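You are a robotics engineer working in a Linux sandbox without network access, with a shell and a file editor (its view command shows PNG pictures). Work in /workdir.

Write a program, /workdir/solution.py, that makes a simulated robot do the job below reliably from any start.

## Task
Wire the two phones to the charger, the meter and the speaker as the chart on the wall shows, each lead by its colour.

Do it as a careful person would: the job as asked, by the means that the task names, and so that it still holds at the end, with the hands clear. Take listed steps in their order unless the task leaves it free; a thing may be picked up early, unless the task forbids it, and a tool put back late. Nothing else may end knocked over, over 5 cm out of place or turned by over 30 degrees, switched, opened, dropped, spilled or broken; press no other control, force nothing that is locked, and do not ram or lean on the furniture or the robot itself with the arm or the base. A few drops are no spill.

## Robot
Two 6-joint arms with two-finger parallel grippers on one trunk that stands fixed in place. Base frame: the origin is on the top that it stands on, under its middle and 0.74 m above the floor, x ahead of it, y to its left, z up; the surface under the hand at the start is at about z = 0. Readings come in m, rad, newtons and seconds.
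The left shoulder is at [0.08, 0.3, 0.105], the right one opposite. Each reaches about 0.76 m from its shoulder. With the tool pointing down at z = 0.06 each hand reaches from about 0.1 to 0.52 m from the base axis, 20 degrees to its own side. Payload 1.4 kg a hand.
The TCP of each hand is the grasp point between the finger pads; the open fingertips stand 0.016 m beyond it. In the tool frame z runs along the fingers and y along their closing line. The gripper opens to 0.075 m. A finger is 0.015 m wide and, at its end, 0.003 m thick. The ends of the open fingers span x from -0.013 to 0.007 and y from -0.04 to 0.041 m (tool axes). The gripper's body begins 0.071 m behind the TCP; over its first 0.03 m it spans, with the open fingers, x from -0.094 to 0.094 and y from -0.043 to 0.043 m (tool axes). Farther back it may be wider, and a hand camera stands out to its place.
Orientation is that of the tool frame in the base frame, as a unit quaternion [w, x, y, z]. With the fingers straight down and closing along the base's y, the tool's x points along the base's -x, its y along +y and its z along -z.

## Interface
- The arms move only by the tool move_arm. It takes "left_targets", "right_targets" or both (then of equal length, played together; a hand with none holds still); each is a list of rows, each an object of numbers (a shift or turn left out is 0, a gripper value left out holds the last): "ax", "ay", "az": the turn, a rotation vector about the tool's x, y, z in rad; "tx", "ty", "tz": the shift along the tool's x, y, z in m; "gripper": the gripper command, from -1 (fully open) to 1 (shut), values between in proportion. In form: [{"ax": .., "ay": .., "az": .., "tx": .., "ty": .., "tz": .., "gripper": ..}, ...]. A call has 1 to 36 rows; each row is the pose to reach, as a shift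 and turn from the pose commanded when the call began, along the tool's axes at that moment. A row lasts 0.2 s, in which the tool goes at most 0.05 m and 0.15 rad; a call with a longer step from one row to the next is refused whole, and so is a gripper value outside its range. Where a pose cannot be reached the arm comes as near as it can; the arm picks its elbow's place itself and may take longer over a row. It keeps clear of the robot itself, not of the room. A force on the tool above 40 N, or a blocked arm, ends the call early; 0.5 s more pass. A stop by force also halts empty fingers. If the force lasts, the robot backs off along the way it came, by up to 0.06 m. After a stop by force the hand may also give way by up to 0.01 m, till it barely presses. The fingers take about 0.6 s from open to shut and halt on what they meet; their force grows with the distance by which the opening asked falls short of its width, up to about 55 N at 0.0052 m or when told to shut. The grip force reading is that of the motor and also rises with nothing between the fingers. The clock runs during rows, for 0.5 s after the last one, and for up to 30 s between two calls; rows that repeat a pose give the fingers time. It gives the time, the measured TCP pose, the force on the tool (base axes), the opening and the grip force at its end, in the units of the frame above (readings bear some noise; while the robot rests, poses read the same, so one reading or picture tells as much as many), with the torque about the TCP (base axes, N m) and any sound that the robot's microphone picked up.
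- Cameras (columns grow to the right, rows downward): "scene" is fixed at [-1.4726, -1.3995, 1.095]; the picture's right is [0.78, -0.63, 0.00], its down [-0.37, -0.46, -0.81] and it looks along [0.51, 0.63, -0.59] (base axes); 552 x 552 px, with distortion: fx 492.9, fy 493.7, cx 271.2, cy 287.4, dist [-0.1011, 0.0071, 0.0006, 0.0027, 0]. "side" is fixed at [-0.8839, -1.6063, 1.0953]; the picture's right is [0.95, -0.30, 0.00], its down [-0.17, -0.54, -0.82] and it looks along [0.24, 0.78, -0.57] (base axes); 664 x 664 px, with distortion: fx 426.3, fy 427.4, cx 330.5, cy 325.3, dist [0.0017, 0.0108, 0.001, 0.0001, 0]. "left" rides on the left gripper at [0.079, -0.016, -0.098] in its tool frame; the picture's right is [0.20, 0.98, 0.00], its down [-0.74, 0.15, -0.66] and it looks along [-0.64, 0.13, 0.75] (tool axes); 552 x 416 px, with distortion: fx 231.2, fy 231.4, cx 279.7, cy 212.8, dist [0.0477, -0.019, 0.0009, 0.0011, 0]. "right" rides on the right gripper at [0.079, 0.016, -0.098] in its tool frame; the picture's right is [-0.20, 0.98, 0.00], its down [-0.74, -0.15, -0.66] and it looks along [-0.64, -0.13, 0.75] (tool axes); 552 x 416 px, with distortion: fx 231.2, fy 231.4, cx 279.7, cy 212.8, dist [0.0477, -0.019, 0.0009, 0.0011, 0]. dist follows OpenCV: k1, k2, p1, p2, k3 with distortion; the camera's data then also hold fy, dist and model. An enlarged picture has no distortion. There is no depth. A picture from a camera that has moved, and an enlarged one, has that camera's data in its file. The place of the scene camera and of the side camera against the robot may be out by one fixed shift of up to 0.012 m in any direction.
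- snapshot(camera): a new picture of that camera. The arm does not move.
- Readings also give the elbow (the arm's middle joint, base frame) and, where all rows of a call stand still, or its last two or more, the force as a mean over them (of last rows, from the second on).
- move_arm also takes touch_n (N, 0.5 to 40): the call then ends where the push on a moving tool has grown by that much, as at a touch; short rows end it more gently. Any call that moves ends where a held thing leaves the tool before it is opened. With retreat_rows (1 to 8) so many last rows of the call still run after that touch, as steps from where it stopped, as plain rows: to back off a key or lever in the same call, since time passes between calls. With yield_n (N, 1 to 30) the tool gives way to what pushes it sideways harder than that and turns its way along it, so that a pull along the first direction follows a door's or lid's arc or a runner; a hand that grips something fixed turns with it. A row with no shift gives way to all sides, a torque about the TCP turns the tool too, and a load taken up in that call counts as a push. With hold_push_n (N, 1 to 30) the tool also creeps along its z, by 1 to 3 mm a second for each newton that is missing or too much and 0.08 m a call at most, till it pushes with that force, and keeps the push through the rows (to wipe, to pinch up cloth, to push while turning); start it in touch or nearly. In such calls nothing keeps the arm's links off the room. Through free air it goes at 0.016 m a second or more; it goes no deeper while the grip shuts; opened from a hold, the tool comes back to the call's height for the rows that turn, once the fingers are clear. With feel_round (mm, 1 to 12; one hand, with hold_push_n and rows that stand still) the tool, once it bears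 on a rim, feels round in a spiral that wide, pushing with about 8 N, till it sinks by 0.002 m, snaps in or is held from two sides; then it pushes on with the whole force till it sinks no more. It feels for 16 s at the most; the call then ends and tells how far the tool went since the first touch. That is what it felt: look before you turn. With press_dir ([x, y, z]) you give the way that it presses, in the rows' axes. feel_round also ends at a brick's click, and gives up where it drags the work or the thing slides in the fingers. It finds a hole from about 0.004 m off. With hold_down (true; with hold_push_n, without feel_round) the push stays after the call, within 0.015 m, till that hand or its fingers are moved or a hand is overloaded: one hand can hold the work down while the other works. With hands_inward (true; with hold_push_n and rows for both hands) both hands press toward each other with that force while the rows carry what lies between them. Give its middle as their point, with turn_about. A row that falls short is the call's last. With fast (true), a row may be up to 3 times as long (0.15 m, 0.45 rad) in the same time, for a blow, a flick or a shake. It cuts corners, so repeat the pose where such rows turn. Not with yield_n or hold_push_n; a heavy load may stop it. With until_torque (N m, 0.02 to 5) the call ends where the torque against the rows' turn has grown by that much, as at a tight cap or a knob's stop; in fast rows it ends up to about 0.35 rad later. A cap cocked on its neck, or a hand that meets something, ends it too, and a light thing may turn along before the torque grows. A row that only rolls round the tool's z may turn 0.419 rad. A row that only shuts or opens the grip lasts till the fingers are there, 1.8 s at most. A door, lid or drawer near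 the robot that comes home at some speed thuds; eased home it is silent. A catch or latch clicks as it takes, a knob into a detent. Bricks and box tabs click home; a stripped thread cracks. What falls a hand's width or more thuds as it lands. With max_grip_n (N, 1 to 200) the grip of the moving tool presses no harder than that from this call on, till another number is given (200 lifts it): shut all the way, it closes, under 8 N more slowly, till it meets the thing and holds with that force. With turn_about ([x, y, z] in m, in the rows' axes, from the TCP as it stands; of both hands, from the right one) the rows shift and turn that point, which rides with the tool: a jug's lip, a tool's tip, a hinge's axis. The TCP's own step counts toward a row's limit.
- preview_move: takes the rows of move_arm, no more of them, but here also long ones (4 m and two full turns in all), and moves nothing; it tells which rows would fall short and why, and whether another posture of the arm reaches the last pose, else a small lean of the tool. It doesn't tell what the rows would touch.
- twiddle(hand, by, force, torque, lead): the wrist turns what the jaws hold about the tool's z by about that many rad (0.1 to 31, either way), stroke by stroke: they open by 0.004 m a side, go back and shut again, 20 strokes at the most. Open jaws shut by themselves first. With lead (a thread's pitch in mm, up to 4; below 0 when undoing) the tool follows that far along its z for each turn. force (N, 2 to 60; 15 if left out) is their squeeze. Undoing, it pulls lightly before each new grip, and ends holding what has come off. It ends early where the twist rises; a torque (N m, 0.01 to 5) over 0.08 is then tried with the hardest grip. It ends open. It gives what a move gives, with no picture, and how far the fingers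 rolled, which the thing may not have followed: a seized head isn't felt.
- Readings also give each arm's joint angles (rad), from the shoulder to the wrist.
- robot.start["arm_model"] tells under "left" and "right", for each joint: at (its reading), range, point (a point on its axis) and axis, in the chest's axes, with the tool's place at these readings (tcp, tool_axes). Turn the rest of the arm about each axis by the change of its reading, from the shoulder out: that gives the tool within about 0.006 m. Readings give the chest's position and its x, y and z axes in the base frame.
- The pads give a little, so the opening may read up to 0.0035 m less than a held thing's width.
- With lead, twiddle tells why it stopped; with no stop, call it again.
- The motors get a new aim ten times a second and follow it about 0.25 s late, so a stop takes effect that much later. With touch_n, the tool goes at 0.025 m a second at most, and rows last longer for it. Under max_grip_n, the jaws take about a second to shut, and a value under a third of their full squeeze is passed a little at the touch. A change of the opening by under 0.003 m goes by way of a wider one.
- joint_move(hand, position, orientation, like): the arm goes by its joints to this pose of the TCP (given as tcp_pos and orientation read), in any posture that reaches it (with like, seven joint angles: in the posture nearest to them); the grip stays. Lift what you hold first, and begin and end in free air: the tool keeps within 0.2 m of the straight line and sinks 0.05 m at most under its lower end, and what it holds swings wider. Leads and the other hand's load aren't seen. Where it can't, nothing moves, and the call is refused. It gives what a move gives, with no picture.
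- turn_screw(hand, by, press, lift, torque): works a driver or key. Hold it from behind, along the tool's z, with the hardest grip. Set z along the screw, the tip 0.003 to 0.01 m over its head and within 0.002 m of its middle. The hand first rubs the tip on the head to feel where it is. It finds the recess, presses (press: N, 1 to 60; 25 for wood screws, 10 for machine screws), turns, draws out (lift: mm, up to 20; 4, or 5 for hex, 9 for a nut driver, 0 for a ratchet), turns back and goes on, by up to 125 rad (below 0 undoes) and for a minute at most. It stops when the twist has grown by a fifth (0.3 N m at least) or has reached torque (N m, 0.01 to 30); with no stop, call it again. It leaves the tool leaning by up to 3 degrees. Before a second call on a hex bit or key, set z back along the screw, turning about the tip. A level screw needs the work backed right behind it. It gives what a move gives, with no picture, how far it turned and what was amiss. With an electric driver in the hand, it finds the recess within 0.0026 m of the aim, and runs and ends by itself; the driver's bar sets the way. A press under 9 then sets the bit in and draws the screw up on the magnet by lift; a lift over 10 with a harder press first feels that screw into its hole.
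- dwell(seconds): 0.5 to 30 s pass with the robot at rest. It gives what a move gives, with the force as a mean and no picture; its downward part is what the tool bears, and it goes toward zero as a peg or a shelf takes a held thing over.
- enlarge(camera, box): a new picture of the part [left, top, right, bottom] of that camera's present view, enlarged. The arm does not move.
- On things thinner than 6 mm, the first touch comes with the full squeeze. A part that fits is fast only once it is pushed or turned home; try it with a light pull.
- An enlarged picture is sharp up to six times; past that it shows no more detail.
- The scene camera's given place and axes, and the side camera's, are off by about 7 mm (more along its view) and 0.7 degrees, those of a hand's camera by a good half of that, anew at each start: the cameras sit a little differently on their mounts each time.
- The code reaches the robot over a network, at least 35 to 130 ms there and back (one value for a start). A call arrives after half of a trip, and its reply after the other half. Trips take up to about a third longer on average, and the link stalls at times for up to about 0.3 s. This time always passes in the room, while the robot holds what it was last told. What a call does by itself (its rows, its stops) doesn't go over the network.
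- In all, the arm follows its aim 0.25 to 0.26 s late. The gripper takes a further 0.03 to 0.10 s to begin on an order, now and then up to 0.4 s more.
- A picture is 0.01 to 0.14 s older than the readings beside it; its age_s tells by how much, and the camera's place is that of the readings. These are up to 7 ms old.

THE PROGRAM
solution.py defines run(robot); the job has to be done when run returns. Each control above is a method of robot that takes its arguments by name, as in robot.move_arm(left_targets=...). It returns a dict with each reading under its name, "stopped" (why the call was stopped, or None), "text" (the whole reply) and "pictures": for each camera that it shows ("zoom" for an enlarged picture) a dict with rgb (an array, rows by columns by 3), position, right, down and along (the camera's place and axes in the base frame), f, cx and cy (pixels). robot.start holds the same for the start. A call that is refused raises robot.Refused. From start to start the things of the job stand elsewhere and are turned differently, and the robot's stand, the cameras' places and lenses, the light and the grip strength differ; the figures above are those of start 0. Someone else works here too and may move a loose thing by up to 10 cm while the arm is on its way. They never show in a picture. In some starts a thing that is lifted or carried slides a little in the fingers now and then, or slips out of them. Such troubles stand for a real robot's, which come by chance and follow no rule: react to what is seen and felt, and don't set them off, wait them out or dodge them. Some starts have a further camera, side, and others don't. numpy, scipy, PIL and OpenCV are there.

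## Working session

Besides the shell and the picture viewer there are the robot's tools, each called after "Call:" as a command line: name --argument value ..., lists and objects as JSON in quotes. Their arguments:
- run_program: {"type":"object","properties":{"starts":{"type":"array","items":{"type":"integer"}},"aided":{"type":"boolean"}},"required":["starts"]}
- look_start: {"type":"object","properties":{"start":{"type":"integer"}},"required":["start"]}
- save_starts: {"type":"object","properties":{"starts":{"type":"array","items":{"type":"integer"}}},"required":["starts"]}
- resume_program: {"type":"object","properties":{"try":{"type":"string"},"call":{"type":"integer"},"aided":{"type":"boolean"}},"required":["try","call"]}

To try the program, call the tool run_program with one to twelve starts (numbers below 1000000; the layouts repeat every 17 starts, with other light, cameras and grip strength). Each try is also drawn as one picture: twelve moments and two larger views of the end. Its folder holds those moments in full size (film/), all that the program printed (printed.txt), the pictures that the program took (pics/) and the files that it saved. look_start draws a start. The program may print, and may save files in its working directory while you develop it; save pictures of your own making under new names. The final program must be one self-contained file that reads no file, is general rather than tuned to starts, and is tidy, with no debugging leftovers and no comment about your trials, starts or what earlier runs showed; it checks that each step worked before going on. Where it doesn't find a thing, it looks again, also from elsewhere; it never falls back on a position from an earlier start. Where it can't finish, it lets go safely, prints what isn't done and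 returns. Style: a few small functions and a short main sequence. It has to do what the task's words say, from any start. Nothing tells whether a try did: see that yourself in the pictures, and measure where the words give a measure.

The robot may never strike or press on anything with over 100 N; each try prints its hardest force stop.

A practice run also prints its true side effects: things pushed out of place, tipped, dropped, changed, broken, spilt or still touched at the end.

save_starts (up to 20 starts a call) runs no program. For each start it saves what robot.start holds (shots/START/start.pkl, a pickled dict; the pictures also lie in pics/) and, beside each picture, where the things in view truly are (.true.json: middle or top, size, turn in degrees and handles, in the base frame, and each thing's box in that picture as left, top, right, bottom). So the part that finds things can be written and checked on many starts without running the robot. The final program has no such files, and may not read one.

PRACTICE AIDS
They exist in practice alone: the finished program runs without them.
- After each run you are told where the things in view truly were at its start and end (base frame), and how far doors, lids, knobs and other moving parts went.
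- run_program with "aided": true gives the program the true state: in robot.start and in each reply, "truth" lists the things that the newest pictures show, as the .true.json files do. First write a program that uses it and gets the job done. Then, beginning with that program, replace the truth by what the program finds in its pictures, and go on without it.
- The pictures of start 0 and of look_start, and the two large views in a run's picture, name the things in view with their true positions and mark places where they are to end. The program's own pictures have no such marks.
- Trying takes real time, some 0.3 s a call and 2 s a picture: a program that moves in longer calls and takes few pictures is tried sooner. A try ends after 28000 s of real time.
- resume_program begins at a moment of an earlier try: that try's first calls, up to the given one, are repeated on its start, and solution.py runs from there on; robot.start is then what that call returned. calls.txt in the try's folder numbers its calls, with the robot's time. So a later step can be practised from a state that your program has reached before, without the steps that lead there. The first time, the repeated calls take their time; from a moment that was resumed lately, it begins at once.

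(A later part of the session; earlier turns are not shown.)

```bash
cd /workdir && wc -l dev/*.py && ls runs | tail -20
```

```text
    81 dev/a_geom.py
   214 dev/b_vision.py
    36 dev/base.py
   101 dev/c_things.py
   235 dev/d_hand.py
    17 dev/e1.py
    16 dev/e2.py
    19 dev/e3.py
    22 dev/e4.py
    13 dev/e5.py
   146 dev/e_find.py
   367 dev/f_handle.py
   227 dev/g_job.py
    90 dev/geo0.py
    55 dev/hook.py
    11 dev/t1.py
    45 dev/t2.py
    45 dev/t3.py
    22 dev/t4.py
    25 dev/t5.py
   121 dev/vis0.py
    22 dev/x1.py
    65 dev/x2.py
    78 dev/x3.py
   102 dev/x4.py
    16 dev/x5.py
     9 dev/x6.py
    33 dev/x7.py
    41 dev/x8.py
    37 dev/x9.py
  2311 total
019_start2
019_start7
020_start12
020_start16
020_start7
020_start8
021_start12
021_start16
022_start40
022_start41
022_start44
022_start46
023_start34
023_start42
023_start58
023_start63
024_start50
024_start59
024_start75
024_start80
```

```bash
cd /workdir && cat dev/g_job.py
```

```text
# ---------------------------------------------------------------- the leads

LOOP_DEPTH, LOOP_MARGIN = -.2, .015  # how far a connected lead's loop reaches, behind and beside its sockets
SPAN = .22  # plugs of one lead that are farther apart drag each other
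SIDING = np.array([-.1, .35, 0])  # beside the shelf, where a lead can wait out of the way
MOST_MOVES, ROUNDS = 7, 3
Move = namedtuple('Move', 'cost plug grasp socket direct goal')


class Lead:
    """A lead with its two sockets, left one first."""

    def __init__(self, colour, sockets):
        self.colour, self.sockets = colour, sockets
        self.ys = [socket_pose(name)[1, 3] for name in sockets]
        self.place = np.array([-.12, np.mean(self.ys), 0])  # where its loose plugs were last
        self.moves_aside = 0

    def loose(self, bench):
        return [name for name in self.sockets if name not in bench.seated]

    def other(self, socket):
        return self.sockets[socket == self.sockets[0]]

    def side(self, socket):
        """1 for the left end and -1 for the right one."""
        return 1 if socket == self.sockets[0] else -1

    def covers(self, place):
        """Whether its loop will lie over a place."""
        return place[0] > LOOP_DEPTH and min(self.ys) - LOOP_MARGIN < place[1] < max(self.ys) + LOOP_MARGIN

    def costs(self, bench, hand, side, anchor):
        """For each spot on the table, how badly it suits a plug that belongs to one side of its other end's place."""
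        others = bench.clutter(set(LEAD_COLOURS) - {self.colour})
        risk = cv2.GaussianBlur(cv2.dilate(others, np.ones((27, 35))), (0, 0), 13)[::10, ::10].ravel()
        (x, y, _), beside, from_base = SPOTS.T, (SPOTS[:, 1] - anchor[1]) * side, SPOTS + hand.errors[18:]
        barred = (x > -.08) | (y < -.32) | (y > .42) | (hand.outward * from_base[:, 1] < -.16)
        awkward = (beside < .05) | (norm(SPOTS - anchor, axis=1) > SPAN) | (from_base[:, 0] < .27)
        for arm, lean in product(bench.hands, (0, .05 * side)):
            awkward |= norm((from_base - arm.points[0] - [0, lean, 0])[:, :2], axis=1) < .265
        return np.hypot(x + .12, beside - .08) + .35 * risk + .4 * awkward + barred


def read_chart(bench):
    """The leads that the chart on the wall shows."""
    for x, y in ((-.12, -.03), (-.06, -.03), (-.12, .04)):
        bench.hand.travel(tool((x, y, .23), 0, 80 * DEG))
        picture = bench.hand.look(np.array([.2, -.035, .2]), .52)
        show('chart', picture)  #D
        colours = chart_colours(picture)
        if colours:
            return [Lead(colour, [name for name, line in zip(SOCKETS, colours) if line == colour])
                    for colour in LEAD_COLOURS]
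    raise Trouble('the chart cannot be read')


def choose_lead(bench, leads):
    """The lead whose loop will lie over the fewest of the others, and the leftmost of those, or None."""
    views = [view for y in (.2, -.02, -.24)[::bench.hand.outward] if (view := bench.look_over([-.13, y]))]
    seen = {lead: [middle(pose) for view in views for pose in spot_plugs(view, lead.colour, .77)] for lead in leads}
    for lead in filter(seen.get, leads):
        lead.place = np.median(seen[lead], 0)
        say('survey', lead.colour, np.round(np.array(seen[lead])[:, :2] * 1000).astype(int).tolist())  #D
    buried = {lead: [other for other in leads if other is not lead and any(map(lead.covers, seen[other]))]
              for lead in leads}
    lead = min(leads, key=lambda lead: (len(buried[lead]), -max([other.place[1] for other in buried[lead]] or [0])))
    say('ORDER', lead.colour, {lead.colour: [other.colour for other in buried[lead]] for lead in leads})  #D
    return lead, max(buried[lead], key=lambda other: other.place[1], default=None)


def snag(bench, leads, plug):
    """How badly other leads, above all connected ones, cross a plug's cable close behind it."""
    behind = np.arange(.03, .13, MM)
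    pixels = TopView.pixels(carry(plug.pose, grid(-behind, np.arange(-6, 7, 3) * MM, [0]))).reshape(len(behind), -1, 2)
    return max((.5 if lead.loose(bench) else 3) * (peek(bench.maps[lead.colour], pixels).mean(1) * (.13 - behind)).max()
               for lead in leads if lead.colour != plug.colour) / .1


def sockets_for(bench, lead, plug):
    """The free sockets that suit a plug. A lead keeps the bend that it lay in, so its left end belongs on the left."""
    fitting = [name for name in lead.loose(bench) if plug.kind in (SOCKETS[name][1], 'cable')]
    if len(fitting) < 2:
        return fitting
    beside = grid(np.linspace(-.16, 0, 80), np.r_[-.08:-.012:MM, .013:.081:MM], [0])
    rest = peek(bench.maps[lead.colour], TopView.pixels(carry(plug.pose @ plug.ahead, beside)))
    say('  side', lead.colour, fmt(plug.pose), round(rest[beside[:, 1] > 0].sum()), round(rest[beside[:, 1] < 0].sum()))  #D
    return [fitting[int(rest @ np.sign(beside[:, 1]) > 0)]]


def possible_moves(bench, leads, lead, plug, aside):
    """The ways to take a plug straight into a socket, or else to a better spot or aside, with their costs.

    A move with a goal lifts the whole lead. Only a plain grip does that, as others would kink the cable.
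    """
    both_loose, grip = len(lead.loose(bench)) == 2, grasp_pose(plug.size)
    for grasp, socket in product(possible_grasps(bench, plug), sockets_for(bench, lead, plug)):
        hand, seat, side = grasp.hand, socket_pose(socket), lead.side(socket)
        goal = SIDING + [0, .04 * side, 0] if aside else seat[:3, 3]
        outward = hand.outward * (goal[1] + hand.errors[19])
        leeway = hand.leeway(upright(plug.pose) @ grip, seat @ grip, shift(0, 0, .06) @ seat @ grip)
        plain = plug.kind != 'cable' and not on_edge(plug) and not grasp.turn
        direct = plain and not aside and grasp.tilt == TILT and leeway > .08
        if direct:
            cost = .5 * max(.25 - leeway, 0) + .03 * (plug.kind != 'A')
        elif plug.kind == 'cable':
            cost = 2.3 + .2 * grasp.turn + grasp.tilt + 2 * (plug.pose[0, 3] > -.09) - .3 * outward
        else:
            cost = 1 + .8 * (not plain) + .1 * grasp.turn + abs(grasp.tilt - 22 * DEG) - .3 * outward
        cost += both_loose * snag(bench, leads, plug) + 2.5 * bench.tries(plug) - MM * (hand is bench.hand)
        if both_loose and plain:
            goal = goal + [0, hand.outward * max(-.1 - outward, 0), 0]
            yield Move(cost + lead.costs(bench, hand, -side, goal).min(), plug, grasp, socket, direct, goal)
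        else:
            yield Move(cost, plug, grasp, socket, direct, None)


def lay_out(bench, lead, move):
    """Lift a lead clear and lay it down again; gives the spot of its other plug, and the side that it was drawn to.

    The held plug first goes forward, so that cables that cross its own slide off behind it. If it is to be
    plugged in, the other must lie ready first. A lead that curls is upside down, and is laid the other way round.
    """
    hand, side, spoilt = move.grasp.hand, lead.side(move.socket), 0
    over, other_kind = carry(move.plug.pose, [.1, 0, 0]), SOCKETS[lead.other(move.socket)][1]
    for tries_left in range(3 * move.direct, -1, -1):
        landing = SPOTS[np.argmin(lead.costs(bench, hand, -side, move.goal) + spoilt)]
        lift(hand, *over[:2])
        lay(hand, landing, side)
        ready, upside_down = see_landed(bench, lead.colour, other_kind, landing, side) if tries_left else (True, False)
        if ready:
            return landing, side
        spoilt += .2 * (norm(SPOTS - landing, axis=1) < .025)
        side, over = -side if upside_down else side, hand.pose()[:3, 3]


def make_move(bench, lead, move):
    """Pick up a plug, lay its lead out if that is due, and plug in or, failing that, lay the plug down.

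    A plug that is twisted by its connected end is laid down on the other side of that.
    """
    plug, hand, side, other = move.plug, move.grasp.hand, lead.side(move.socket), lead.other(move.socket)
    say('MOVE', lead.colour, move.socket, move.plug.size, fmt(move.plug.pose), move.direct, hand.side, round(move.grasp.tilt / DEG), round(move.grasp.turn), 'cost %.2f' % move.cost, move.goal if move.goal is None else move.goal[:2] * 1000, hand.reply['clock'])  #D
    lead.place = middle(plug.pose @ plug.ahead)
    anchor = lead.place - [0, side * .08, 0]
    if other in bench.seated:
        anchor = socket_pose(other)[:3, 3]
        side = 1 if (lead.place[1] > anchor[1]) != (on_edge(plug) or curled(plug.pose @ plug.ahead)) else -1
    pick(bench, plug, move.grasp, move.direct)
    try:
        if move.goal is not None:
            anchor, side = lay_out(bench, lead, move)
            lead.place = anchor
        if move.direct:
            return plug_in(bench, plug, move.socket)
    except bench.mishaps as mishap:
        if not hand.holds():
            raise
        print(f'Laying a plug down again: {mishap}')
    spot = put_down(bench, plug, move.grasp, lead.costs(bench, hand, side, anchor), anchor)
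    lead.place = spot if other in bench.seated else (spot + anchor) / 2


def handle(bench, leads, lead, aside):
    """Make the cheapest move with a lead, again and again, till it has been laid aside or both ends are in."""
    for _ in range(MOST_MOVES):
        try:
            plugs = find_plugs(bench, lead.colour, [SOCKETS[name][1] for name in lead.loose(bench)], lead.place)
            moves = [move for plug in plugs for move in possible_moves(bench, leads, lead, plug, aside)]
            if not moves:
                raise Trouble(f'the {lead.colour} lead is out of reach')
            make_move(bench, lead, move := min(moves, key=lambda move: move.cost))
        except bench.mishaps as mishap:
            print(f'Trying again: {mishap}')
            with suppress(*bench.mishaps):
                let_go(bench.hand)
            continue
        if aside and move.goal is not None or not lead.loose(bench):
            return


def connect(bench, leads):
    """Plug in the loose leads. One that would end up under another's loop is first laid aside."""
    waiting = [lead for lead in leads if lead.loose(bench)]
    while waiting:
        lead, in_the_way = choose_lead(bench, waiting)
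        if in_the_way and in_the_way.moves_aside < 2 == len(in_the_way.loose(bench)):
            in_the_way.moves_aside += 1
            handle(bench, leads, in_the_way, aside=True)
        else:
            waiting.remove(lead)
            handle(bench, leads, lead, aside=False)


def inspect(bench, leads):
    """Look whether each plug is still in its socket."""
    colours = {name: lead.colour for lead in leads for name in lead.sockets}
    for y in (.135, -.04, -.205)[::bench.hand.outward]:
        view = bench.look_over([-.06, y])
        for name in [name for name in bench.seated if view and abs(socket_pose(name)[1, 3] - y) < .07]:
            seat, shape = socket_pose(name), plug_shape(PLUGS[SOCKETS[name][1]][:2], colours[name])
            picture = bench.hand.look(middle(seat), .08)
            picture.pose = view.pose
            pose, _, share = fit(shape, [picture], seat, spread((3, 1, 1), (1, 1, 1)), (4, 2, 1))
            say('inspect', name, fmt(gap(seat, pose)), round(share, 2), len(shape.outline(picture, pose)[0])); show('inspect', picture, (shape, pose))  #D
            if share < .35 and len(shape.outline(picture, seat)[0]) > 40:
                bench.seated.remove(name)


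def run(robot):
    bench = Bench(robot)
    try:
        for hand in bench.hands:
            calibrate(bench, hand)
        leads = read_chart(bench)
        for _ in range(ROUNDS):
            if len(bench.seated) < len(SOCKETS):
                connect(bench, leads)
                inspect(bench, leads)
        bench.hand.park()
    except bench.mishaps as mishap:
        print(f'Giving up: {mishap}')
    empty = [name for name in SOCKETS if name not in bench.seated]
    print(f'Not plugged in: {", ".join(empty)}' if empty else 'All five leads are plugged in.')
    print('\n' * 3 + ' ' * 3000 + '.')  #D
```

```bash
cd /workdir && cat dev/f_handle.py
```

```text
# ---------------------------------------------------------------- the bench

SEARCH_PLACES = grid((-.11, -.24), np.linspace(-.33, .42, 7), [0])


class Bench:
    """Both hands, of which one works while the other is parked, and what is known of the table."""

    def __init__(self, robot):
        self.hands = [Hand(robot, 'right'), Hand(robot, 'left')]
        self.hand = None
        self.mishaps = (Trouble, robot.Refused)
        self.seated = set()  # the sockets that have their plug
        self.tried = []  # the places where a grip is not to be counted on again
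        self.maps = {colour: np.zeros(TABLE.shape[:2], np.float32) for colour in LEAD_COLOURS}

    def use(self, hand):
        if self.hand not in (None, hand):
            self.hand.park()
        self.hand = hand
        return hand

    def seated_boxes(self):
        return [carry(socket_pose(name), plug_box(PLUGS[SOCKETS[name][1]])) for name in self.seated]

    def clutter(self, colours):
        """A map of where leads of these colours were last seen."""
        return np.max([self.maps[colour] * (colour in colours) for colour in self.maps], 0)

    def tries(self, plug):
        return sum(norm(place - middle(plug.pose)) < 10 * MM for place in self.tried)

    def locate(self, point=None, size=None, tip=None):
        """A picture whose pose is put right by the shelf in it, and whether that worked."""
        picture = self.hand.look(point, size)
        for box in self.seated_boxes():
            picture.cover(grid(*box.T), 2 * MM)
        if tip is not None:
            picture.cover(carry(self.hand.pose() @ tip, grid((-.05, 0), (-.008, .008), (-.006, .006))), MM)
        return picture, see_shelf(self.hand, picture)

    def look_over(self, place, height=.23):
        """A top view of the table round a place, or None if no hand can take it. It updates the leads' maps."""
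        hands = [self.hand] + [hand for hand in self.hands if hand is not self.hand and not self.hand.holds()]
        for yaw, hand, tilt in product((0, 35, -35, 70, -70), hands, (12, 22, 0, -10)):
            pose = tool((0, 0, 0), yaw * DEG, tilt * DEG)
            sight = carry(pose, [-.36, 0, 1])
            pose = frame([*place[:2], 0] + height * sight / sight[2]) @ pose @ frame(-hand.eye[:3, 3])
            if hand.leeway(pose) > .08:
                self.use(hand).travel(pose, stride=(25 if hand.holds() else 35) * MM)
                picture = self.locate()[0]
                show('over', picture)  #D
                view = TopView(picture)
                sharp = (view.free > 0) & (norm(TABLE[..., :2] - place[:2], axis=2) < height)
                for colour, shown in self.maps.items():
                    shown[sharp] = view.shows(colour)[sharp]
                return view
        return None


def calibrate(bench, hand):
    """Learn where the hand's camera, the arm and the shelf truly are."""
    if bench.hand:
        hand.errors[18:], hand.doubt[18:, 18:] = bench.hand.errors[18:], np.eye(3) * .012 ** 2
    side, here = bench.use(hand).outward, hand.pose()[:3, 3]
    hand.go(tool(here + [-.04, -.03 * side, .1], 0, 40 * DEG), tool(here + [-.04, -.08 * side, .2], 0, 80 * DEG))
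    hand.calibrate_eye()
    hand.go(tool(here + [-.08, -.2 * side, .06], 0, 35 * DEG))
    seen = bench.locate()[1]
    for x, y, z, yaw, tilt in ((-.1, .03, .12, 0, 30), (-.06, .15, .08, 15, 40), (-.13, .07, .08, -25, 45),
                               (-.15, .09, .14, 20, 20), (-.06, .03, .075, 0, 35)):
        hand.go(tool((x, side * y - hand.errors[19], z if seen else z + .06), side * yaw * DEG, tilt * DEG))
        seen += bench.locate()[1]
    say(hand.side, 'eye', hand.eye[:3, 3] * 1000, 'shelf', hand.errors[18:] * 1000, seen)  #D
    if seen < 2:
        raise Trouble('the shelf is not to be seen')


def sizes_of(kinds):
    """The sizes of these kinds of plug as they lie, flat or on edge."""
    return {PLUGS[kind][:2][::way]: kind for kind in kinds for way in (1, -1)}


def close_up(bench, view, pose):
    """An enlarged picture of a plug in a view that has just been taken."""
    picture = bench.hand.look(middle(pose), .1)
    picture.pose = view.pose
    return picture


def find_plugs(bench, colour, kinds, start):
    """Search the table, from start outward, for a lead's loose plugs and for free cable behind them."""
    plugs, cables = [], []
    for looks, place in enumerate([start, *sorted(SEARCH_PLACES, key=lambda place: norm(place - start))]):
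        view = bench.look_over(place)
        for rank, guess in enumerate(spot_plugs(view, colour, .55) if view else ()):
            if len(plugs) < len(kinds) and all(norm(middle(guess) - middle(plug.pose)) > 12 * MM for plug in plugs):
                plug = examine(close_up(bench, view, guess), colour, sizes_of(kinds), middle(guess))
                plugs += [plug] if plug else []
                if plug or rank < len(spot_plugs(view, colour, .75)):
                    cables += spot_cable(view, colour, guess @ shift(-.08), guess)
        if len(plugs) == len(kinds) or plugs and looks >= 1 or cables and looks >= 3:
            return plugs + cables
    raise Trouble(f'no loose {colour} plug is to be seen')


# ---------------------------------------------------------------- gripping a plug

TILT = 40 * DEG  # at this tilt the fingers' far edges stay clear of a device's face
GRIP_ROOM, HANGING_HEIGHT = 10 * MM, .46
SPOTS = TABLE[::10, ::10].reshape(-1, 3)
Grasp = namedtuple('Grasp', 'hand tilt turn')


def grasp_pose(size, tilt=TILT, turn=0.):
    """The tool's pose in the frame of a level plug, with its fingertips just above the plug's underside."""
    return level(MIDDLE, turn) @ tool([-5.5 * MM, 0, (.7 - size[1] / 2) * MM], 0, tilt) @ frame(-FINGERTIP * [1, 0, 1])


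def upright(pose, most_roll=0, most_pitch=0):
    """A plug's pose, levelled about its middle till it leans by no more than so many degrees."""
    yaw, pitch, roll = Rotation.from_matrix(pose[:3, :3]).as_euler('ZYX', degrees=True)
    angles = yaw, np.clip(pitch, -most_pitch / 15, most_pitch), np.clip(.7 * roll, -most_roll, most_roll)
    return frame(middle(pose), Rotation.from_euler('ZYX', angles, degrees=True).as_matrix()) @ frame(-MIDDLE)


def on_edge(plug):
    return plug.size[0] < plug.size[1]


def clearance(bench, pose, width):
    """How far the gripper stays from the shelf, the devices, the seated plugs and the things beside the shelf."""
    finger = np.vstack([np.linspace(a, b, 6).reshape(-1, 3) for a, b in zip(FINGER, FINGER[1:])]) + [0, width / 2, 0]
    body = grid(np.linspace(-94, 94, 9), (-45, 0, 45), (-71, -100)) * MM
    points = carry(pose, np.vstack([finger, finger * [1, -1, 1], body]))[:, None]
    boxes = np.array([*SHELF.solids, *bench.seated_boxes(), [[-.3, -1, -1], [1, SHELF_ENDS[0] * MM - .065, .025]]])
    return np.maximum(boxes[:, 0] - points, points - boxes[:, 1]).max(2).min()


def possible_grasps(bench, plug):
    """The ways to grip a plug that are within reach and clear, or else the least cramped one."""
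    room = {}
    for turn, tilt, hand in product((0, np.pi), (TILT, 22 * DEG, 5 * DEG)[on_edge(plug):], bench.hands):
        pose = upright(plug.pose) @ grasp_pose(plug.size, tilt, turn)
        if hand.leeway(pose, aloft(pose)) > .05:
            room[Grasp(hand, tilt, turn)] = clearance(bench, pose, plug.size[0] * MM + GRIP_ROOM)
    return [grasp for grasp in room if room[grasp] >= min(3 * MM, max(room.values()))]


def look_close(bench, plug):
    """The pose to grip a plug in, as seen from just above it; a little low, as the arm stops short."""
    picture = bench.hand.look(middle(plug.pose), .09)
    if plug.kind == 'cable':
        parts = spot_cable(TopView(picture), plug.colour, plug.pose, plug.pose @ plug.ahead)
        say(' cable', [fmt(gap(plug.pose, part.pose)) for part in parts]); show('cable', picture, *[(plug_shape(plug.size, plug.colour), part.pose) for part in parts[:1]])  #D
        if not parts:
            raise Trouble(f'the {plug.colour} cable does not lie free')
        return shift(z=-3 * MM) @ parts[0].pose
    seen = examine(picture, plug.colour, {plug.size: plug.kind}, middle(plug.pose))
    if not seen:
        raise Trouble(f'a {plug.colour} plug is no longer where it was')
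    if crowded(picture, seen) and bench.tries(plug) < 2:
        raise Trouble(f'something lies against a {plug.colour} plug')
    return shift(z=-1.2 * MM) @ upright(seen.pose, 14, 30)


def pick(bench, plug, grasp, exact):
    """Grip a plug firmly, or a cable lightly. An exact grip must be on the plug's two sides and nothing else."""
    hand = bench.use(grasp.hand)
    above = [shift(z=.06) @ upright(plug.pose) @ grasp_pose(plug.size, min(tilt * DEG, grasp.tilt), grasp.turn)
             for tilt in (15, 25, 40)]
    bench.tried.append(middle(plug.pose))
    hand.travel(max(above, key=lambda pose: hand.leeway(pose) > .05), grip=max(plug.size) * MM + GRIP_ROOM)
    grip = look_close(bench, plug) @ grasp_pose(plug.size, grasp.tilt, grasp.turn)
    hand.go(shift(z=.02) @ grip)
    hand.go(grip, stride=7 * MM)
    say(' miss', fmt(gap(hand.pose(), grip)))  #D
    if plug.kind == 'cable':
        hand.open(2 * MM)
        say(' width', hand.read('width') * 1000, plug.size, hand.read('gripper_force')); show('shut', hand.look(middle(plug.pose), .07))  #D
        return
    hand.close(10)
    say(' width', hand.read('width') * 1000, plug.size, hand.read('gripper_force')); show('shut', hand.look(middle(plug.pose), .07))  #D
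    if not plug.size[0] - 2.5 < hand.read('width') / MM < max(plug.size) + (1 if exact else 2.5):
        raise Trouble(f'the fingers do not close on a {plug.colour} plug alone')
    hand.close(200)
    bench.tried.pop()


def let_go(hand):
    hand.open(min(hand.read('width') + 9 * MM, FULL_WIDTH))
    hand.go(shift(z=.05) @ hand.pose() @ shift(z=-.015))


def high_poses(hand, side, *places):
    """Poses in the air, with the held plug heading away from the shoulder, or to a side of that, and hardly up."""
    poses = []
    for place in places:
        x, y, _ = place + hand.errors[18:] - hand.points[0]
        options = (tool(place, np.arctan2(y, x) + aside * DEG, tilt * DEG) for aside, tilt in product(
            dict.fromkeys((45 * side, 30 * side, 0, 25, -25)), (*range(40, 105, 5), 30, 20)))
        poses += islice((pose for pose in options if hand.leeway(pose) > .1), 1)
    if not poses:
        raise Trouble('a place is out of reach')
    return poses


def lift(hand, x, y):
    """Lift the held plug over a place, till its lead hangs clear of the table and of the other leads."""
    x, y = np.clip([x, y], [-.16, -.31], [-.03, .42])
    rise = high_poses(hand, 0, (x, y, .15), (x, y, .25), (x, y, .35), (-.11, y, HANGING_HEIGHT))
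    hand.go(shift(z=.035) @ hand.pose(), *rise, stride=25 * MM)


def lay(hand, landing, side):
    """Set the lower plug of a hanging lead on a spot, and draw the lead away to one side.

    The upper plug heads to that side, so that the lower one falls the same way up.
    """
    top, = high_poses(hand, side, (*landing[:2], HANGING_HEIGHT))
    x, y, _ = carry(level(landing, heading(top)), [.04, 0, 0]) - [0, side * .01, 0]
    hand.go(*high_poses(hand, side, (x, y, HANGING_HEIGHT)), stride=20 * MM)
    hand.robot.dwell(seconds=1)
    hand.go(*high_poses(hand, side, (x, y, .38), (x - .04, y + side * .09, .27), (x - .06, y + side * .11, .2)),
            stride=15 * MM)


def curled(pose):
    return abs(heading(pose)) > 85 * DEG


def see_landed(bench, colour, kind, landing, side):
    """With the held plug brought low, tell if the other one lies ready to be gripped, and if it has curled away."""
    view = bench.look_over(landing + [0, side * .08, 0], .125)
    if not view:
        return True, False
    for guess in spot_plugs(view, colour, .55):
        if norm(middle(guess) - landing) < .08:
            picture = close_up(bench, view, guess)
            plug = examine(picture, colour, sizes_of([kind]), middle(guess))
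            say('LAID', side, landing[:2] * 1000, fmt(guess), plug and (plug.size, fmt(plug.pose)), plug and crowded(picture, plug))  #D
            return plug and not (on_edge(plug) or curled(guess) or crowded(picture, plug)), curled(guess)
    say('LAID', side, landing[:2] * 1000, 'unseen')  #D
    return False, True


def put_down(bench, plug, grasp, costs, anchor):
    """Lay the held plug on the cheapest spot within reach; gives that spot. One on its edge is tipped over.

    A held cable gets no farther from the lead's other end, at anchor, and is hardly turned.
    """
    hand, tip_over = grasp.hand, on_edge(plug) * RNG.choice((-1, 1)) * 40 * DEG
    grip = frame(-MIDDLE, rot([tip_over, 0, 0])) @ inv(plug.ahead) @ grasp_pose(plug.size, grasp.tilt, grasp.turn)
    yaws, best_yaw, tether = np.arange(-3, 4) * 40 * DEG, .05 * heading(plug.pose), 1
    if plug.kind == 'cable':
        best_yaw = np.clip(heading(plug.pose @ plug.ahead), -.7, .7)
        tether = max(norm(hand.pose()[:3, 3] - anchor) + .01, .2)
    for choice in np.argsort(costs[:, None] + .15 * np.abs(yaws - best_yaw), None)[:1500]:
        spot, yaw = SPOTS[choice // len(yaws)], yaws[choice % len(yaws)]
        pose = level([*spot[:2], (plug.size[1] / 2 + 1.5) * MM], yaw) @ grip
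        if norm(pose[:3, 3] - anchor) < tether and hand.leeway(pose, aloft(pose)) > .08:
            say('PUT', spot * 1000, round(yaw / DEG), round(float(costs[choice // len(yaws)]), 3))  #D
            hand.travel(shift(z=.02) @ pose, stride=25 * MM)
            hand.go(pose, stride=8 * MM)
            let_go(hand)
            return spot
    raise Trouble(f'there is no room for a {plug.colour} plug')


# ---------------------------------------------------------------- plugging in

STIFFNESS = np.array([80, 80, 80, 10, 10, 10])  # of the joints, in N m per radian
STAND_OFF, AIM_HIGH = 3 * MM, .6 * MM


def see_held(hand, plug):
    """Measure the plug's pose in the fingers."""
    prior = hand.pose() @ inv(grasp_pose(plug.size)) @ shift(y=hand.outward * .5 * MM)
    picture, shape = hand.look(middle(prior), .045), plug_shape(plug.size, plug.colour)
    if plug.colour != 'black':
        hand.hide_fingers(picture, [-hand.outward])
    pose, _, share = fit(shape, [picture], prior, spread((3.5, .4, 2), (1, 3, .7), MIDDLE), (5, 3, 2, 1, 1))
    x, _, z, _, pitch, _ = gap(prior @ frame(MIDDLE), pose @ frame(MIDDLE))
    say(' held', fmt(gap(prior, pose)), round(share, 2)); show('held', picture, (shape, pose))  #D
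    if share < .4 or abs(x) > 6 * MM or z < -4 * MM or abs(pitch) > 6 * DEG:
        raise Trouble(f'a {plug.colour} plug has shifted in the fingers')
    return inv(hand.pose()) @ pose


def see_tip(bench, tip, seat):
    """The pose of the held plug's tip in the frame of its socket."""
    picture, seen = bench.locate(seat[:3, 3], .22, tip)
    if not seen:
        raise Trouble('a socket is not to be seen')
    return inv(seat) @ picture.pose @ inv(bench.hand.eye) @ tip


def aim(bench, tip, seat, goal):
    """Bring the tip to a pose in front of its socket; gives the pose that it came to."""
    pose = see_tip(bench, tip, seat)
    for allowed in np.array([.6, .7, .8, .9, 1.1]) * MM:
        bench.hand.glide(gap(pose @ inv(tip), goal @ inv(tip)), np.array([.02, 0, 0]))
        pose = see_tip(bench, tip, seat)
        say(' aim', fmt(gap(goal, pose)))  #D
        if np.abs(gap(goal, pose)[1:3]).max() < allowed:
            break
    return pose


def push(bench, tip, seat, pose):
    """Push the plug with growing force till it snaps home; if it does not, draw it back. Tells if it is home.

    The joints are soft, so each is turned on by as much as the force will bend it back.
    """
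    hand = bench.hand
    start, sent, hand.heard = shift(-pose[0, 3]) @ hand.pose(), hand.joints(), ''

    def press(depth, force):
        nonlocal sent
        before, joints = sent, hand.reach(shift(depth) @ start, sent)
        tcp, rates = hand.forward(joints)
        sent = joints + rates.T @ np.r_[force, 0, 0, np.cross(tcp[:3, :3] @ tip[:3, 3], [force, 0, 0])] / STIFFNESS
        try:
            hand.play(np.linspace(before, sent, 5)[[0, 1, 2, 3, 4, 4]])
        except bench.mishaps:
            if not hand.holds() and 'snap' not in hand.heard:
                raise
            sent = hand.joints()

    def tip_now():
        place = (inv(seat) @ bench.locate(seat[:3, 3], .22, tip)[0].pose @ inv(hand.eye) @ tip)[:3, 3]
        say('  push', force, fmt(shift(*place)), hand.read('ft_force'), hand.heard)  #D
        return place

    depth = 0
    for force in (0, 2, 4.5, 7, 10, 13, 16, 20):
        press(np.clip(depth, 0, .014) + 2 * MM, force)
        depth, *aside = tip_now() - [0, 0, AIM_HIGH]
        if 'snap' in hand.heard:
            press(depth, 0)
            return True
        if force > 4 and depth < 2 * MM and (np.abs(aside).max() > 2.2 * MM or force > 12):
            break
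    for force in (0, -4, -8, -12):
        press(-10 * MM, force)
        if tip_now()[0] < -4 * MM:
            break
    press(-20 * MM, 0)
    return False


def plug_in(bench, plug, socket):
    """Measure the held plug against the plain front of the shelf, aim it and push it home."""
    hand, seat, to_tip = bench.hand, socket_pose(socket), shift(PLUGS[plug.kind][2] * MM)
    showing = shift(-.058, seat[1, 3], .02) @ grasp_pose(plug.size)
    hand.travel(showing, stride=25 * MM)
    for lift in (0, .6 * MM, 0):
        tip = see_held(hand, plug) @ to_tip
        hand.go(seat @ shift(-.022) @ inv(tip), stride=15 * MM)
        if push(bench, tip, seat, aim(bench, tip, seat, shift(-STAND_OFF, 0, AIM_HIGH + lift))):
            bench.seated.add(socket)
            say('SEATED', socket)  #D
            return let_go(hand)
        hand.go(showing, stride=15 * MM)
    raise Trouble(f'a {plug.colour} plug does not go into {socket}')
```

```bash
cd /workdir && cat dev/a_geom.py dev/b_vision.py
```

```text
"""Wire two phones, a charger, a meter and a speaker with five coloured leads, as the wall chart shows.

Poses are 4 x 4 matrices in metres. The world frame is the shelf's: x points into the devices, whose
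faces lie at x = 0, and z = 0 is the table. A plug's frame sits in the middle of the front of its
body, with x along its metal tip, so that it equals the socket's frame once the plug is home.
"""
from collections import Counter, namedtuple
from contextlib import suppress
from itertools import islice, product

import cv2
import numpy as np
from numpy.linalg import inv, norm
from scipy.spatial.transform import Rotation

MM = 0.001
DEG = np.pi / 180
RNG = np.random.default_rng(0)


class Trouble(Exception):
    """A step did not work."""


# ---------------------------------------------------------------- geometry

def rot(vector):
    return cv2.Rodrigues(np.array(vector, float))[0]


def frame(place=(0, 0, 0), axes=np.eye(3)):
    pose = np.eye(4)
    pose[:3, :3], pose[:3, 3] = axes, place
    return pose


def shift(x=0., y=0., z=0.):
    return frame((x, y, z))


def nudge(step):
    """The pose for a shift and a rotation vector."""
    return frame(step[:3], rot(step[3:]))


def gap(a, b):
    """The shift and rotation vector from pose a to pose b, in a's axes."""
    step = inv(a) @ b
    return np.r_[step[:3, 3], Rotation.from_matrix(step[:3, :3]).as_rotvec()]


def level(place, yaw=0.):
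    return frame(place, rot([0, 0, yaw]))


def tool(place, yaw=0., tilt=0.):
    """A tool pose whose fingers point down, and forward by tilt."""
    return level(place, yaw) @ frame(axes=rot([0, np.pi - tilt, 0]))


def heading(pose):
    """The yaw of a plug or a tool, taken from its y axis."""
    return np.arctan2(-pose[0, 1], pose[1, 1])


def carry(pose, points):
    return np.asarray(points) @ np.swapaxes(pose[..., :3, :3], -1, -2) + (
        pose[:3, 3] if pose.ndim == 2 else pose[:, None, :3, 3])


def unit(v):
    return v / (norm(v, axis=-1, keepdims=True) + 1e-12)


def dot(a, b):
    return (a * b).sum(-1)


def grid(*axes):
    return np.stack(np.meshgrid(*axes, indexing='ij'), -1).reshape(-1, len(axes))


# ---------------------------------------------------------------- pictures

# hue and its half width in degrees, least and most saturation, most brightness
TINTS = {'red': (3, 9, .5, 2, 2), 'orange': (22, 7, .58, 2, 2), 'yellow': (48, 9, .6, 2, 2),
         'wood': (37, 8, .28, .62, 2), 'green': (122, 30, .18, .48, 2), 'pink': (342, 18, .18, .48, 2),
         'purple': (275, 22, .3, 2, 2), 'blue': (223, 14, .38, 2, 2), 'black': (0, 200, -1, .4, .25),
         'grey': (0, 200, -1, .26, 2), 'any': (0, 200, -1, 2, 2)}
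TINT = {name: i for i, name in enumerate(TINTS)}
TINT_TABLE = np.array(list(TINTS.values()), np.float32)
TABLE_COLOUR = np.float32([.285, .4, .295])  # pictures are balanced so that the green table has this colour


def likeness(hsv, tint):
    """How well colours match a tint, from 0 to 1."""
    hue, width, low, high, bright = np.moveaxis(TINT_TABLE[tint], -1, 0)
    off = np.abs((hsv[..., 0] - hue + 180) % 360 - 180)
    room = np.minimum(np.minimum(hsv[..., 1] - low, high - hsv[..., 1]), 2 * (bright - hsv[..., 2]))
    return np.clip((width - off) / 6 + .5, 0, 1) * np.clip(room / .1 + .5, 0, 1)


def peek(image, pixels):
    """The image's values at these pixels; zero outside it."""
    flat = pixels.reshape(len(pixels), -1, 2).astype(np.float32)
    return cv2.remap(image, flat, None, cv2.INTER_LINEAR).reshape(pixels.shape[:-1] + image.shape[2:])


def balance(rgb, gains):
    """Gains that give the table its standard colour; the given ones if it is hardly in view."""
    some = cv2.blur(rgb.astype(np.float32), (5, 5))[::4, ::4]
    hsv = cv2.cvtColor(some, cv2.COLOR_RGB2HSV)
    table = some[(np.abs(hsv[..., 0] - 105) < 40) & (hsv[..., 1] > .22) & (hsv[..., 2] > .6 * hsv[..., 2].mean())]
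    if gains is None:
        return TABLE_COLOUR / np.median(table, 0)
    if len(table) < .1 * hsv[..., 0].size:
        return gains
    return gains * TABLE_COLOUR[1] / (gains[1] * np.median(table[:, 1]))


class Picture:
    """An undistorted picture with its camera's pose; free is 0 where the gripper covers it."""

    def __init__(self, shot, pose, gains):
        self.rgb = cv2.GaussianBlur(shot['rgb'] * gains, (0, 0), .7)
        self.hsv = cv2.cvtColor(self.rgb, cv2.COLOR_RGB2HSV)
        self.f, self.centre, self.pose = shot['f'], np.array([shot['cx'], shot['cy']]), pose
        self.free = np.ones(self.rgb.shape[:2], np.float32)

    def project(self, points):
        """Pixels of points given in the camera's frame."""
        return self.centre + self.f * points[..., :2] / np.maximum(points[..., 2:], MM)

    def pixels(self, points):
        return self.project(carry(inv(self.pose), points))

    def cover(self, points, margin):
        """Mark the hull of these points as covered."""
        hull = cv2.convexHull(np.rint(self.pixels(points)).astype(np.int32))
        cv2.fillConvexPoly(self.free, hull, 0)
        cv2.polylines(self.free, [hull], True, 0, max(1, int(2 * margin * self.f / .12)))

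    def match(self, spots, poses, blur):
        """For each pose, how well spots (x, y, z, tint, weight) show their tints."""
        total = 0
        for tint in np.unique(spots[:, 3]):
            like = cv2.GaussianBlur((likeness(self.hsv, int(tint)) - .5) * self.free, (0, 0), blur)
            some = spots[spots[:, 3] == tint]
            total = total + peek(like, self.pixels(carry(poses, some[:, :3]))) @ some[:, 4]
        return 2 * total / np.abs(spots[:, 4]).sum()


def spots(tint, weight, xs, ys, zs):
    return grid(xs, ys, zs, [TINT[tint]], [weight])


# ---------------------------------------------------------------- fitting shapes to pictures

EDGE = np.dtype([('at', float, 3), ('n1', float, 3), ('n2', float, 3), ('radius', float),
                 ('inside', int), ('outside', int), ('weight', float), ('hole', bool)])


def box_edges(low, high, radius, inside, outside='any', step=4 * MM, keep=lambda normal: True):
    """Samples along the rounded edges of a box, each with the normals of its two faces."""
    low, high, rows = np.add(low, radius), np.subtract(high, radius), []
    for axis, s1, s2 in grid(range(3), (-1, 1), (-1, 1)):
        n1, n2 = s1 * np.eye(3)[axis - 1], s2 * np.eye(3)[axis - 2]
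        count = int(round((high - low)[axis] / step)) * keep(n1 + n2)
        for i in range(count):
            at = np.where(n1 + n2 > 0, high, low)
            at[axis] = low[axis] + (i + .5) / count * (high - low)[axis]
            rows.append((at, n1, n2, radius, TINT[inside], TINT[outside], 1, False))
    return np.array(rows, EDGE)


def corner_edges(low, high, radius, inside):
    """Samples on the rounded corners of a box."""
    rows = []
    for *signs, axis, angle in grid((-1, 1), (-1, 1), (-1, 1), range(3), (30, 60)):
        pole, side = (np.roll(v, axis) * signs for v in ([1, 0, 0], [0, np.cos(angle * DEG), np.sin(angle * DEG)]))
        at = np.where(np.greater(signs, 0), high - radius, low + radius)
        rows.append((at, pole, side, radius, TINT[inside], TINT['any'], 1, False))
    return np.array(rows, EDGE)


def patch_edges(corners, normal, inside, outside, count, hole=False):
    """Samples round a flat patch."""
    rows = []
    for a, b in zip(corners, np.roll(corners, -1, 0)):
        out = unit(np.cross(b - a, normal))
        out *= np.sign(out @ (a - corners.mean(0)))
        for t in np.linspace(0, 1, count + 2)[1:-1]:
            rows.append((a + t * (b - a), normal, unit(.01 * out - normal), 0, TINT[inside], TINT[outside],
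                         1 + hole, hole))
    return np.array(rows, EDGE)


class Shape:
    """Edge samples, and boxes (low and high corner) that can hide them.

    Side faces seen at a flatter angle than glance only mirror what lies behind them, and count as unseen.
    """

    def __init__(self, edges, solids, glance=0.):
        self.edges, self.solids, self.glance = np.concatenate(edges), np.array(solids), glance

    def outline(self, picture, pose):
        """The samples that are seen, with their points and outward normals in the camera's frame."""
        view, edges = inv(picture.pose) @ pose, self.edges
        eye = inv(view)[:3, 3]
        sight = unit(edges['at'] - eye)
        out = unit(np.cross(np.cross(edges['n1'], edges['n2']), sight))
        out *= np.sign(dot(out, edges['n1'] + edges['n2']))[:, None]
        at = edges['at'] + edges['radius'][:, None] * out
        hits = (self.solids - (at + .5 * MM * out)[:, None, None]) / (eye - at + 1e-9)[:, None, None]
        hidden = (np.maximum(hits.min(2).max(2), .005) < np.minimum(hits.max(2).min(2), 1)).any(1)
        at = carry(view, at)
        first, second = (dot(edges[n], sight) + self.glance * edges[n][:, 1] ** 2 < 0 for n in ('n1', 'n2'))
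        seen = (first != second) & ~hidden & (at[:, 2] > .03)
        seen &= peek(picture.free, picture.project(at)) > .99
        return edges[seen], at[seen], out[seen] @ view[:3, :3].T


def find_edges(picture, edges, pixels, normals, reach, blur):
    """Along each normal, the three likeliest edges: their distances in pixels and their strengths."""
    steps = np.arange(-reach - 3., reach + 4) * blur
    line = pixels[:, None] + steps[:, None] * normals[:, None]
    side = 1.5 * blur * normals[:, None, ::-1] * [1, -1]
    colour = sum(peek(picture.rgb, line + s * side) for s in (-1, 0, 1)) / 3
    hsv = cv2.cvtColor(colour, cv2.COLOR_RGB2HSV)
    inside, outside = likeness(hsv, edges['inside'][:, None]), likeness(hsv, edges['outside'][:, None])
    change = colour[:, 2:] - colour[:, :-2]
    dark, telling = edges['hole'][:, None], edges['inside'][:, None] < TINT['black']
    slope = np.where(dark, np.maximum(change.sum(2), 0) / 1.7, norm(change, axis=2))
    free = peek(picture.free, line) > .99
    gate = inside[:, :-6] * outside[:, 6:] * (1 - .9 * telling * inside[:, 6:]) * free[:, :-6] * free[:, 6:]
    peak = (slope[:, 2:-2] >= slope[:, 1:-3]) & (slope[:, 2:-2] >= slope[:, 3:-1])
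    strength = np.sqrt(slope[:, 2:-2] * gate * peak / (colour[:, 3:-3].max(2) + .1))
    strength *= np.where(dark, np.sqrt(strength / (strength.max(1, keepdims=True) + 1e-9)), 1)
    i, j = np.arange(len(edges))[:, None], np.argsort(-strength, 1)[:, :3]
    before, at, after = (slope[i, j + k] for k in (1, 2, 3))
    distance = steps[3:-3][j] + blur * np.clip(.5 * (before - after) / (before - 2 * at + after - 1e-9), -.5, .5)
    return distance, np.clip(strength[i, j] / .2 - .7, 0, 1.5)


def edge_equations(shape, picture, pose, reach):
    """Edges found near the shape's outline, and how each moves (in pixels) with a step of the pose."""
    edges, at, out = shape.outline(picture, pose)
    if len(edges) < 4:
        return None
    scale = picture.f / at[:, 2]
    blur = max(1., .17 * MM * np.median(scale))
    distance, strength = find_edges(picture, edges, picture.project(at), unit(out[:, :2]),
                                    int(np.clip(reach * np.median(scale) / blur, 2, 50)), blur)
    own = out @ (inv(picture.pose) @ pose)[:3, :3]
    rates = np.c_[own, np.cross(edges['at'], own)] * (scale / norm(out[:, :2], axis=1))[:, None]
    return distance, strength, rates, scale, .3 * edges['weight']


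def fit(shape, pictures, prior, spread, reaches, start=None):
    """The shape's pose, its covariance and the share of its outline that lies on edges.

    spread is the covariance of the prior in the shape's axes; reaches are the search distances in mm.
    """
    pose, stiffness = prior if start is None else start, inv(spread)
    for reach in np.multiply(reaches, MM):
        parts = [p for p in (edge_equations(shape, picture, pose, reach) for picture in pictures) if p]
        if not parts:
            return prior, spread, 0.
        distance, strength, rates, scale, weight = map(np.concatenate, zip(*parts))
        moved, loose = gap(prior, pose), rates / (reach * scale[:, None])
        steps = RNG.multivariate_normal(np.zeros(6), inv(stiffness + loose.T @ loose * 24 / len(rates)),
                                        48 if reach > MM else 1, method='cholesky')
        steps[0] = 0
        for share in (.4, .3, .2, .15, .1, .1, .07, .07):
            width = np.maximum(.6, reach * scale * share)[:, None]
            miss = distance - (steps @ rates.T)[..., None]
            pull = strength / (1 + (miss / width) ** 2 / 2) ** 2
            support = pull.sum(2) + .3
            pull *= weight[:, None] / width ** 2 / support[..., None]
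            hessian = (rates.T * pull.sum(2)[:, None]) @ rates + stiffness
            slope = (pull * miss).sum(2) @ rates - (steps + moved) @ stiffness
            steps += np.linalg.solve(hessian, slope[..., None])[..., 0]
        best = np.argmax(np.log(support) @ weight - dot((steps + moved) @ stiffness, steps + moved) / 2)
        pose = pose @ nudge(steps[best])
    close = np.abs(miss[best]) < np.maximum(1, .15 * MM * scale)[:, None]
    return pose, inv(hessian[best]), (close & (strength > 0)).any(1).mean()


def spread(shifts, turns, about=(0, 0, 0)):
    """The covariance of a pose that is unsure by shifts (mm) and by turns (degrees) about a point."""
    lever = np.eye(6)
    lever[:3, 3:] = np.cross(np.eye(3), about)
    return lever @ np.diag(np.r_[np.ones(3) * shifts * MM, np.ones(3) * turns * DEG] ** 2) @ lever.T
```

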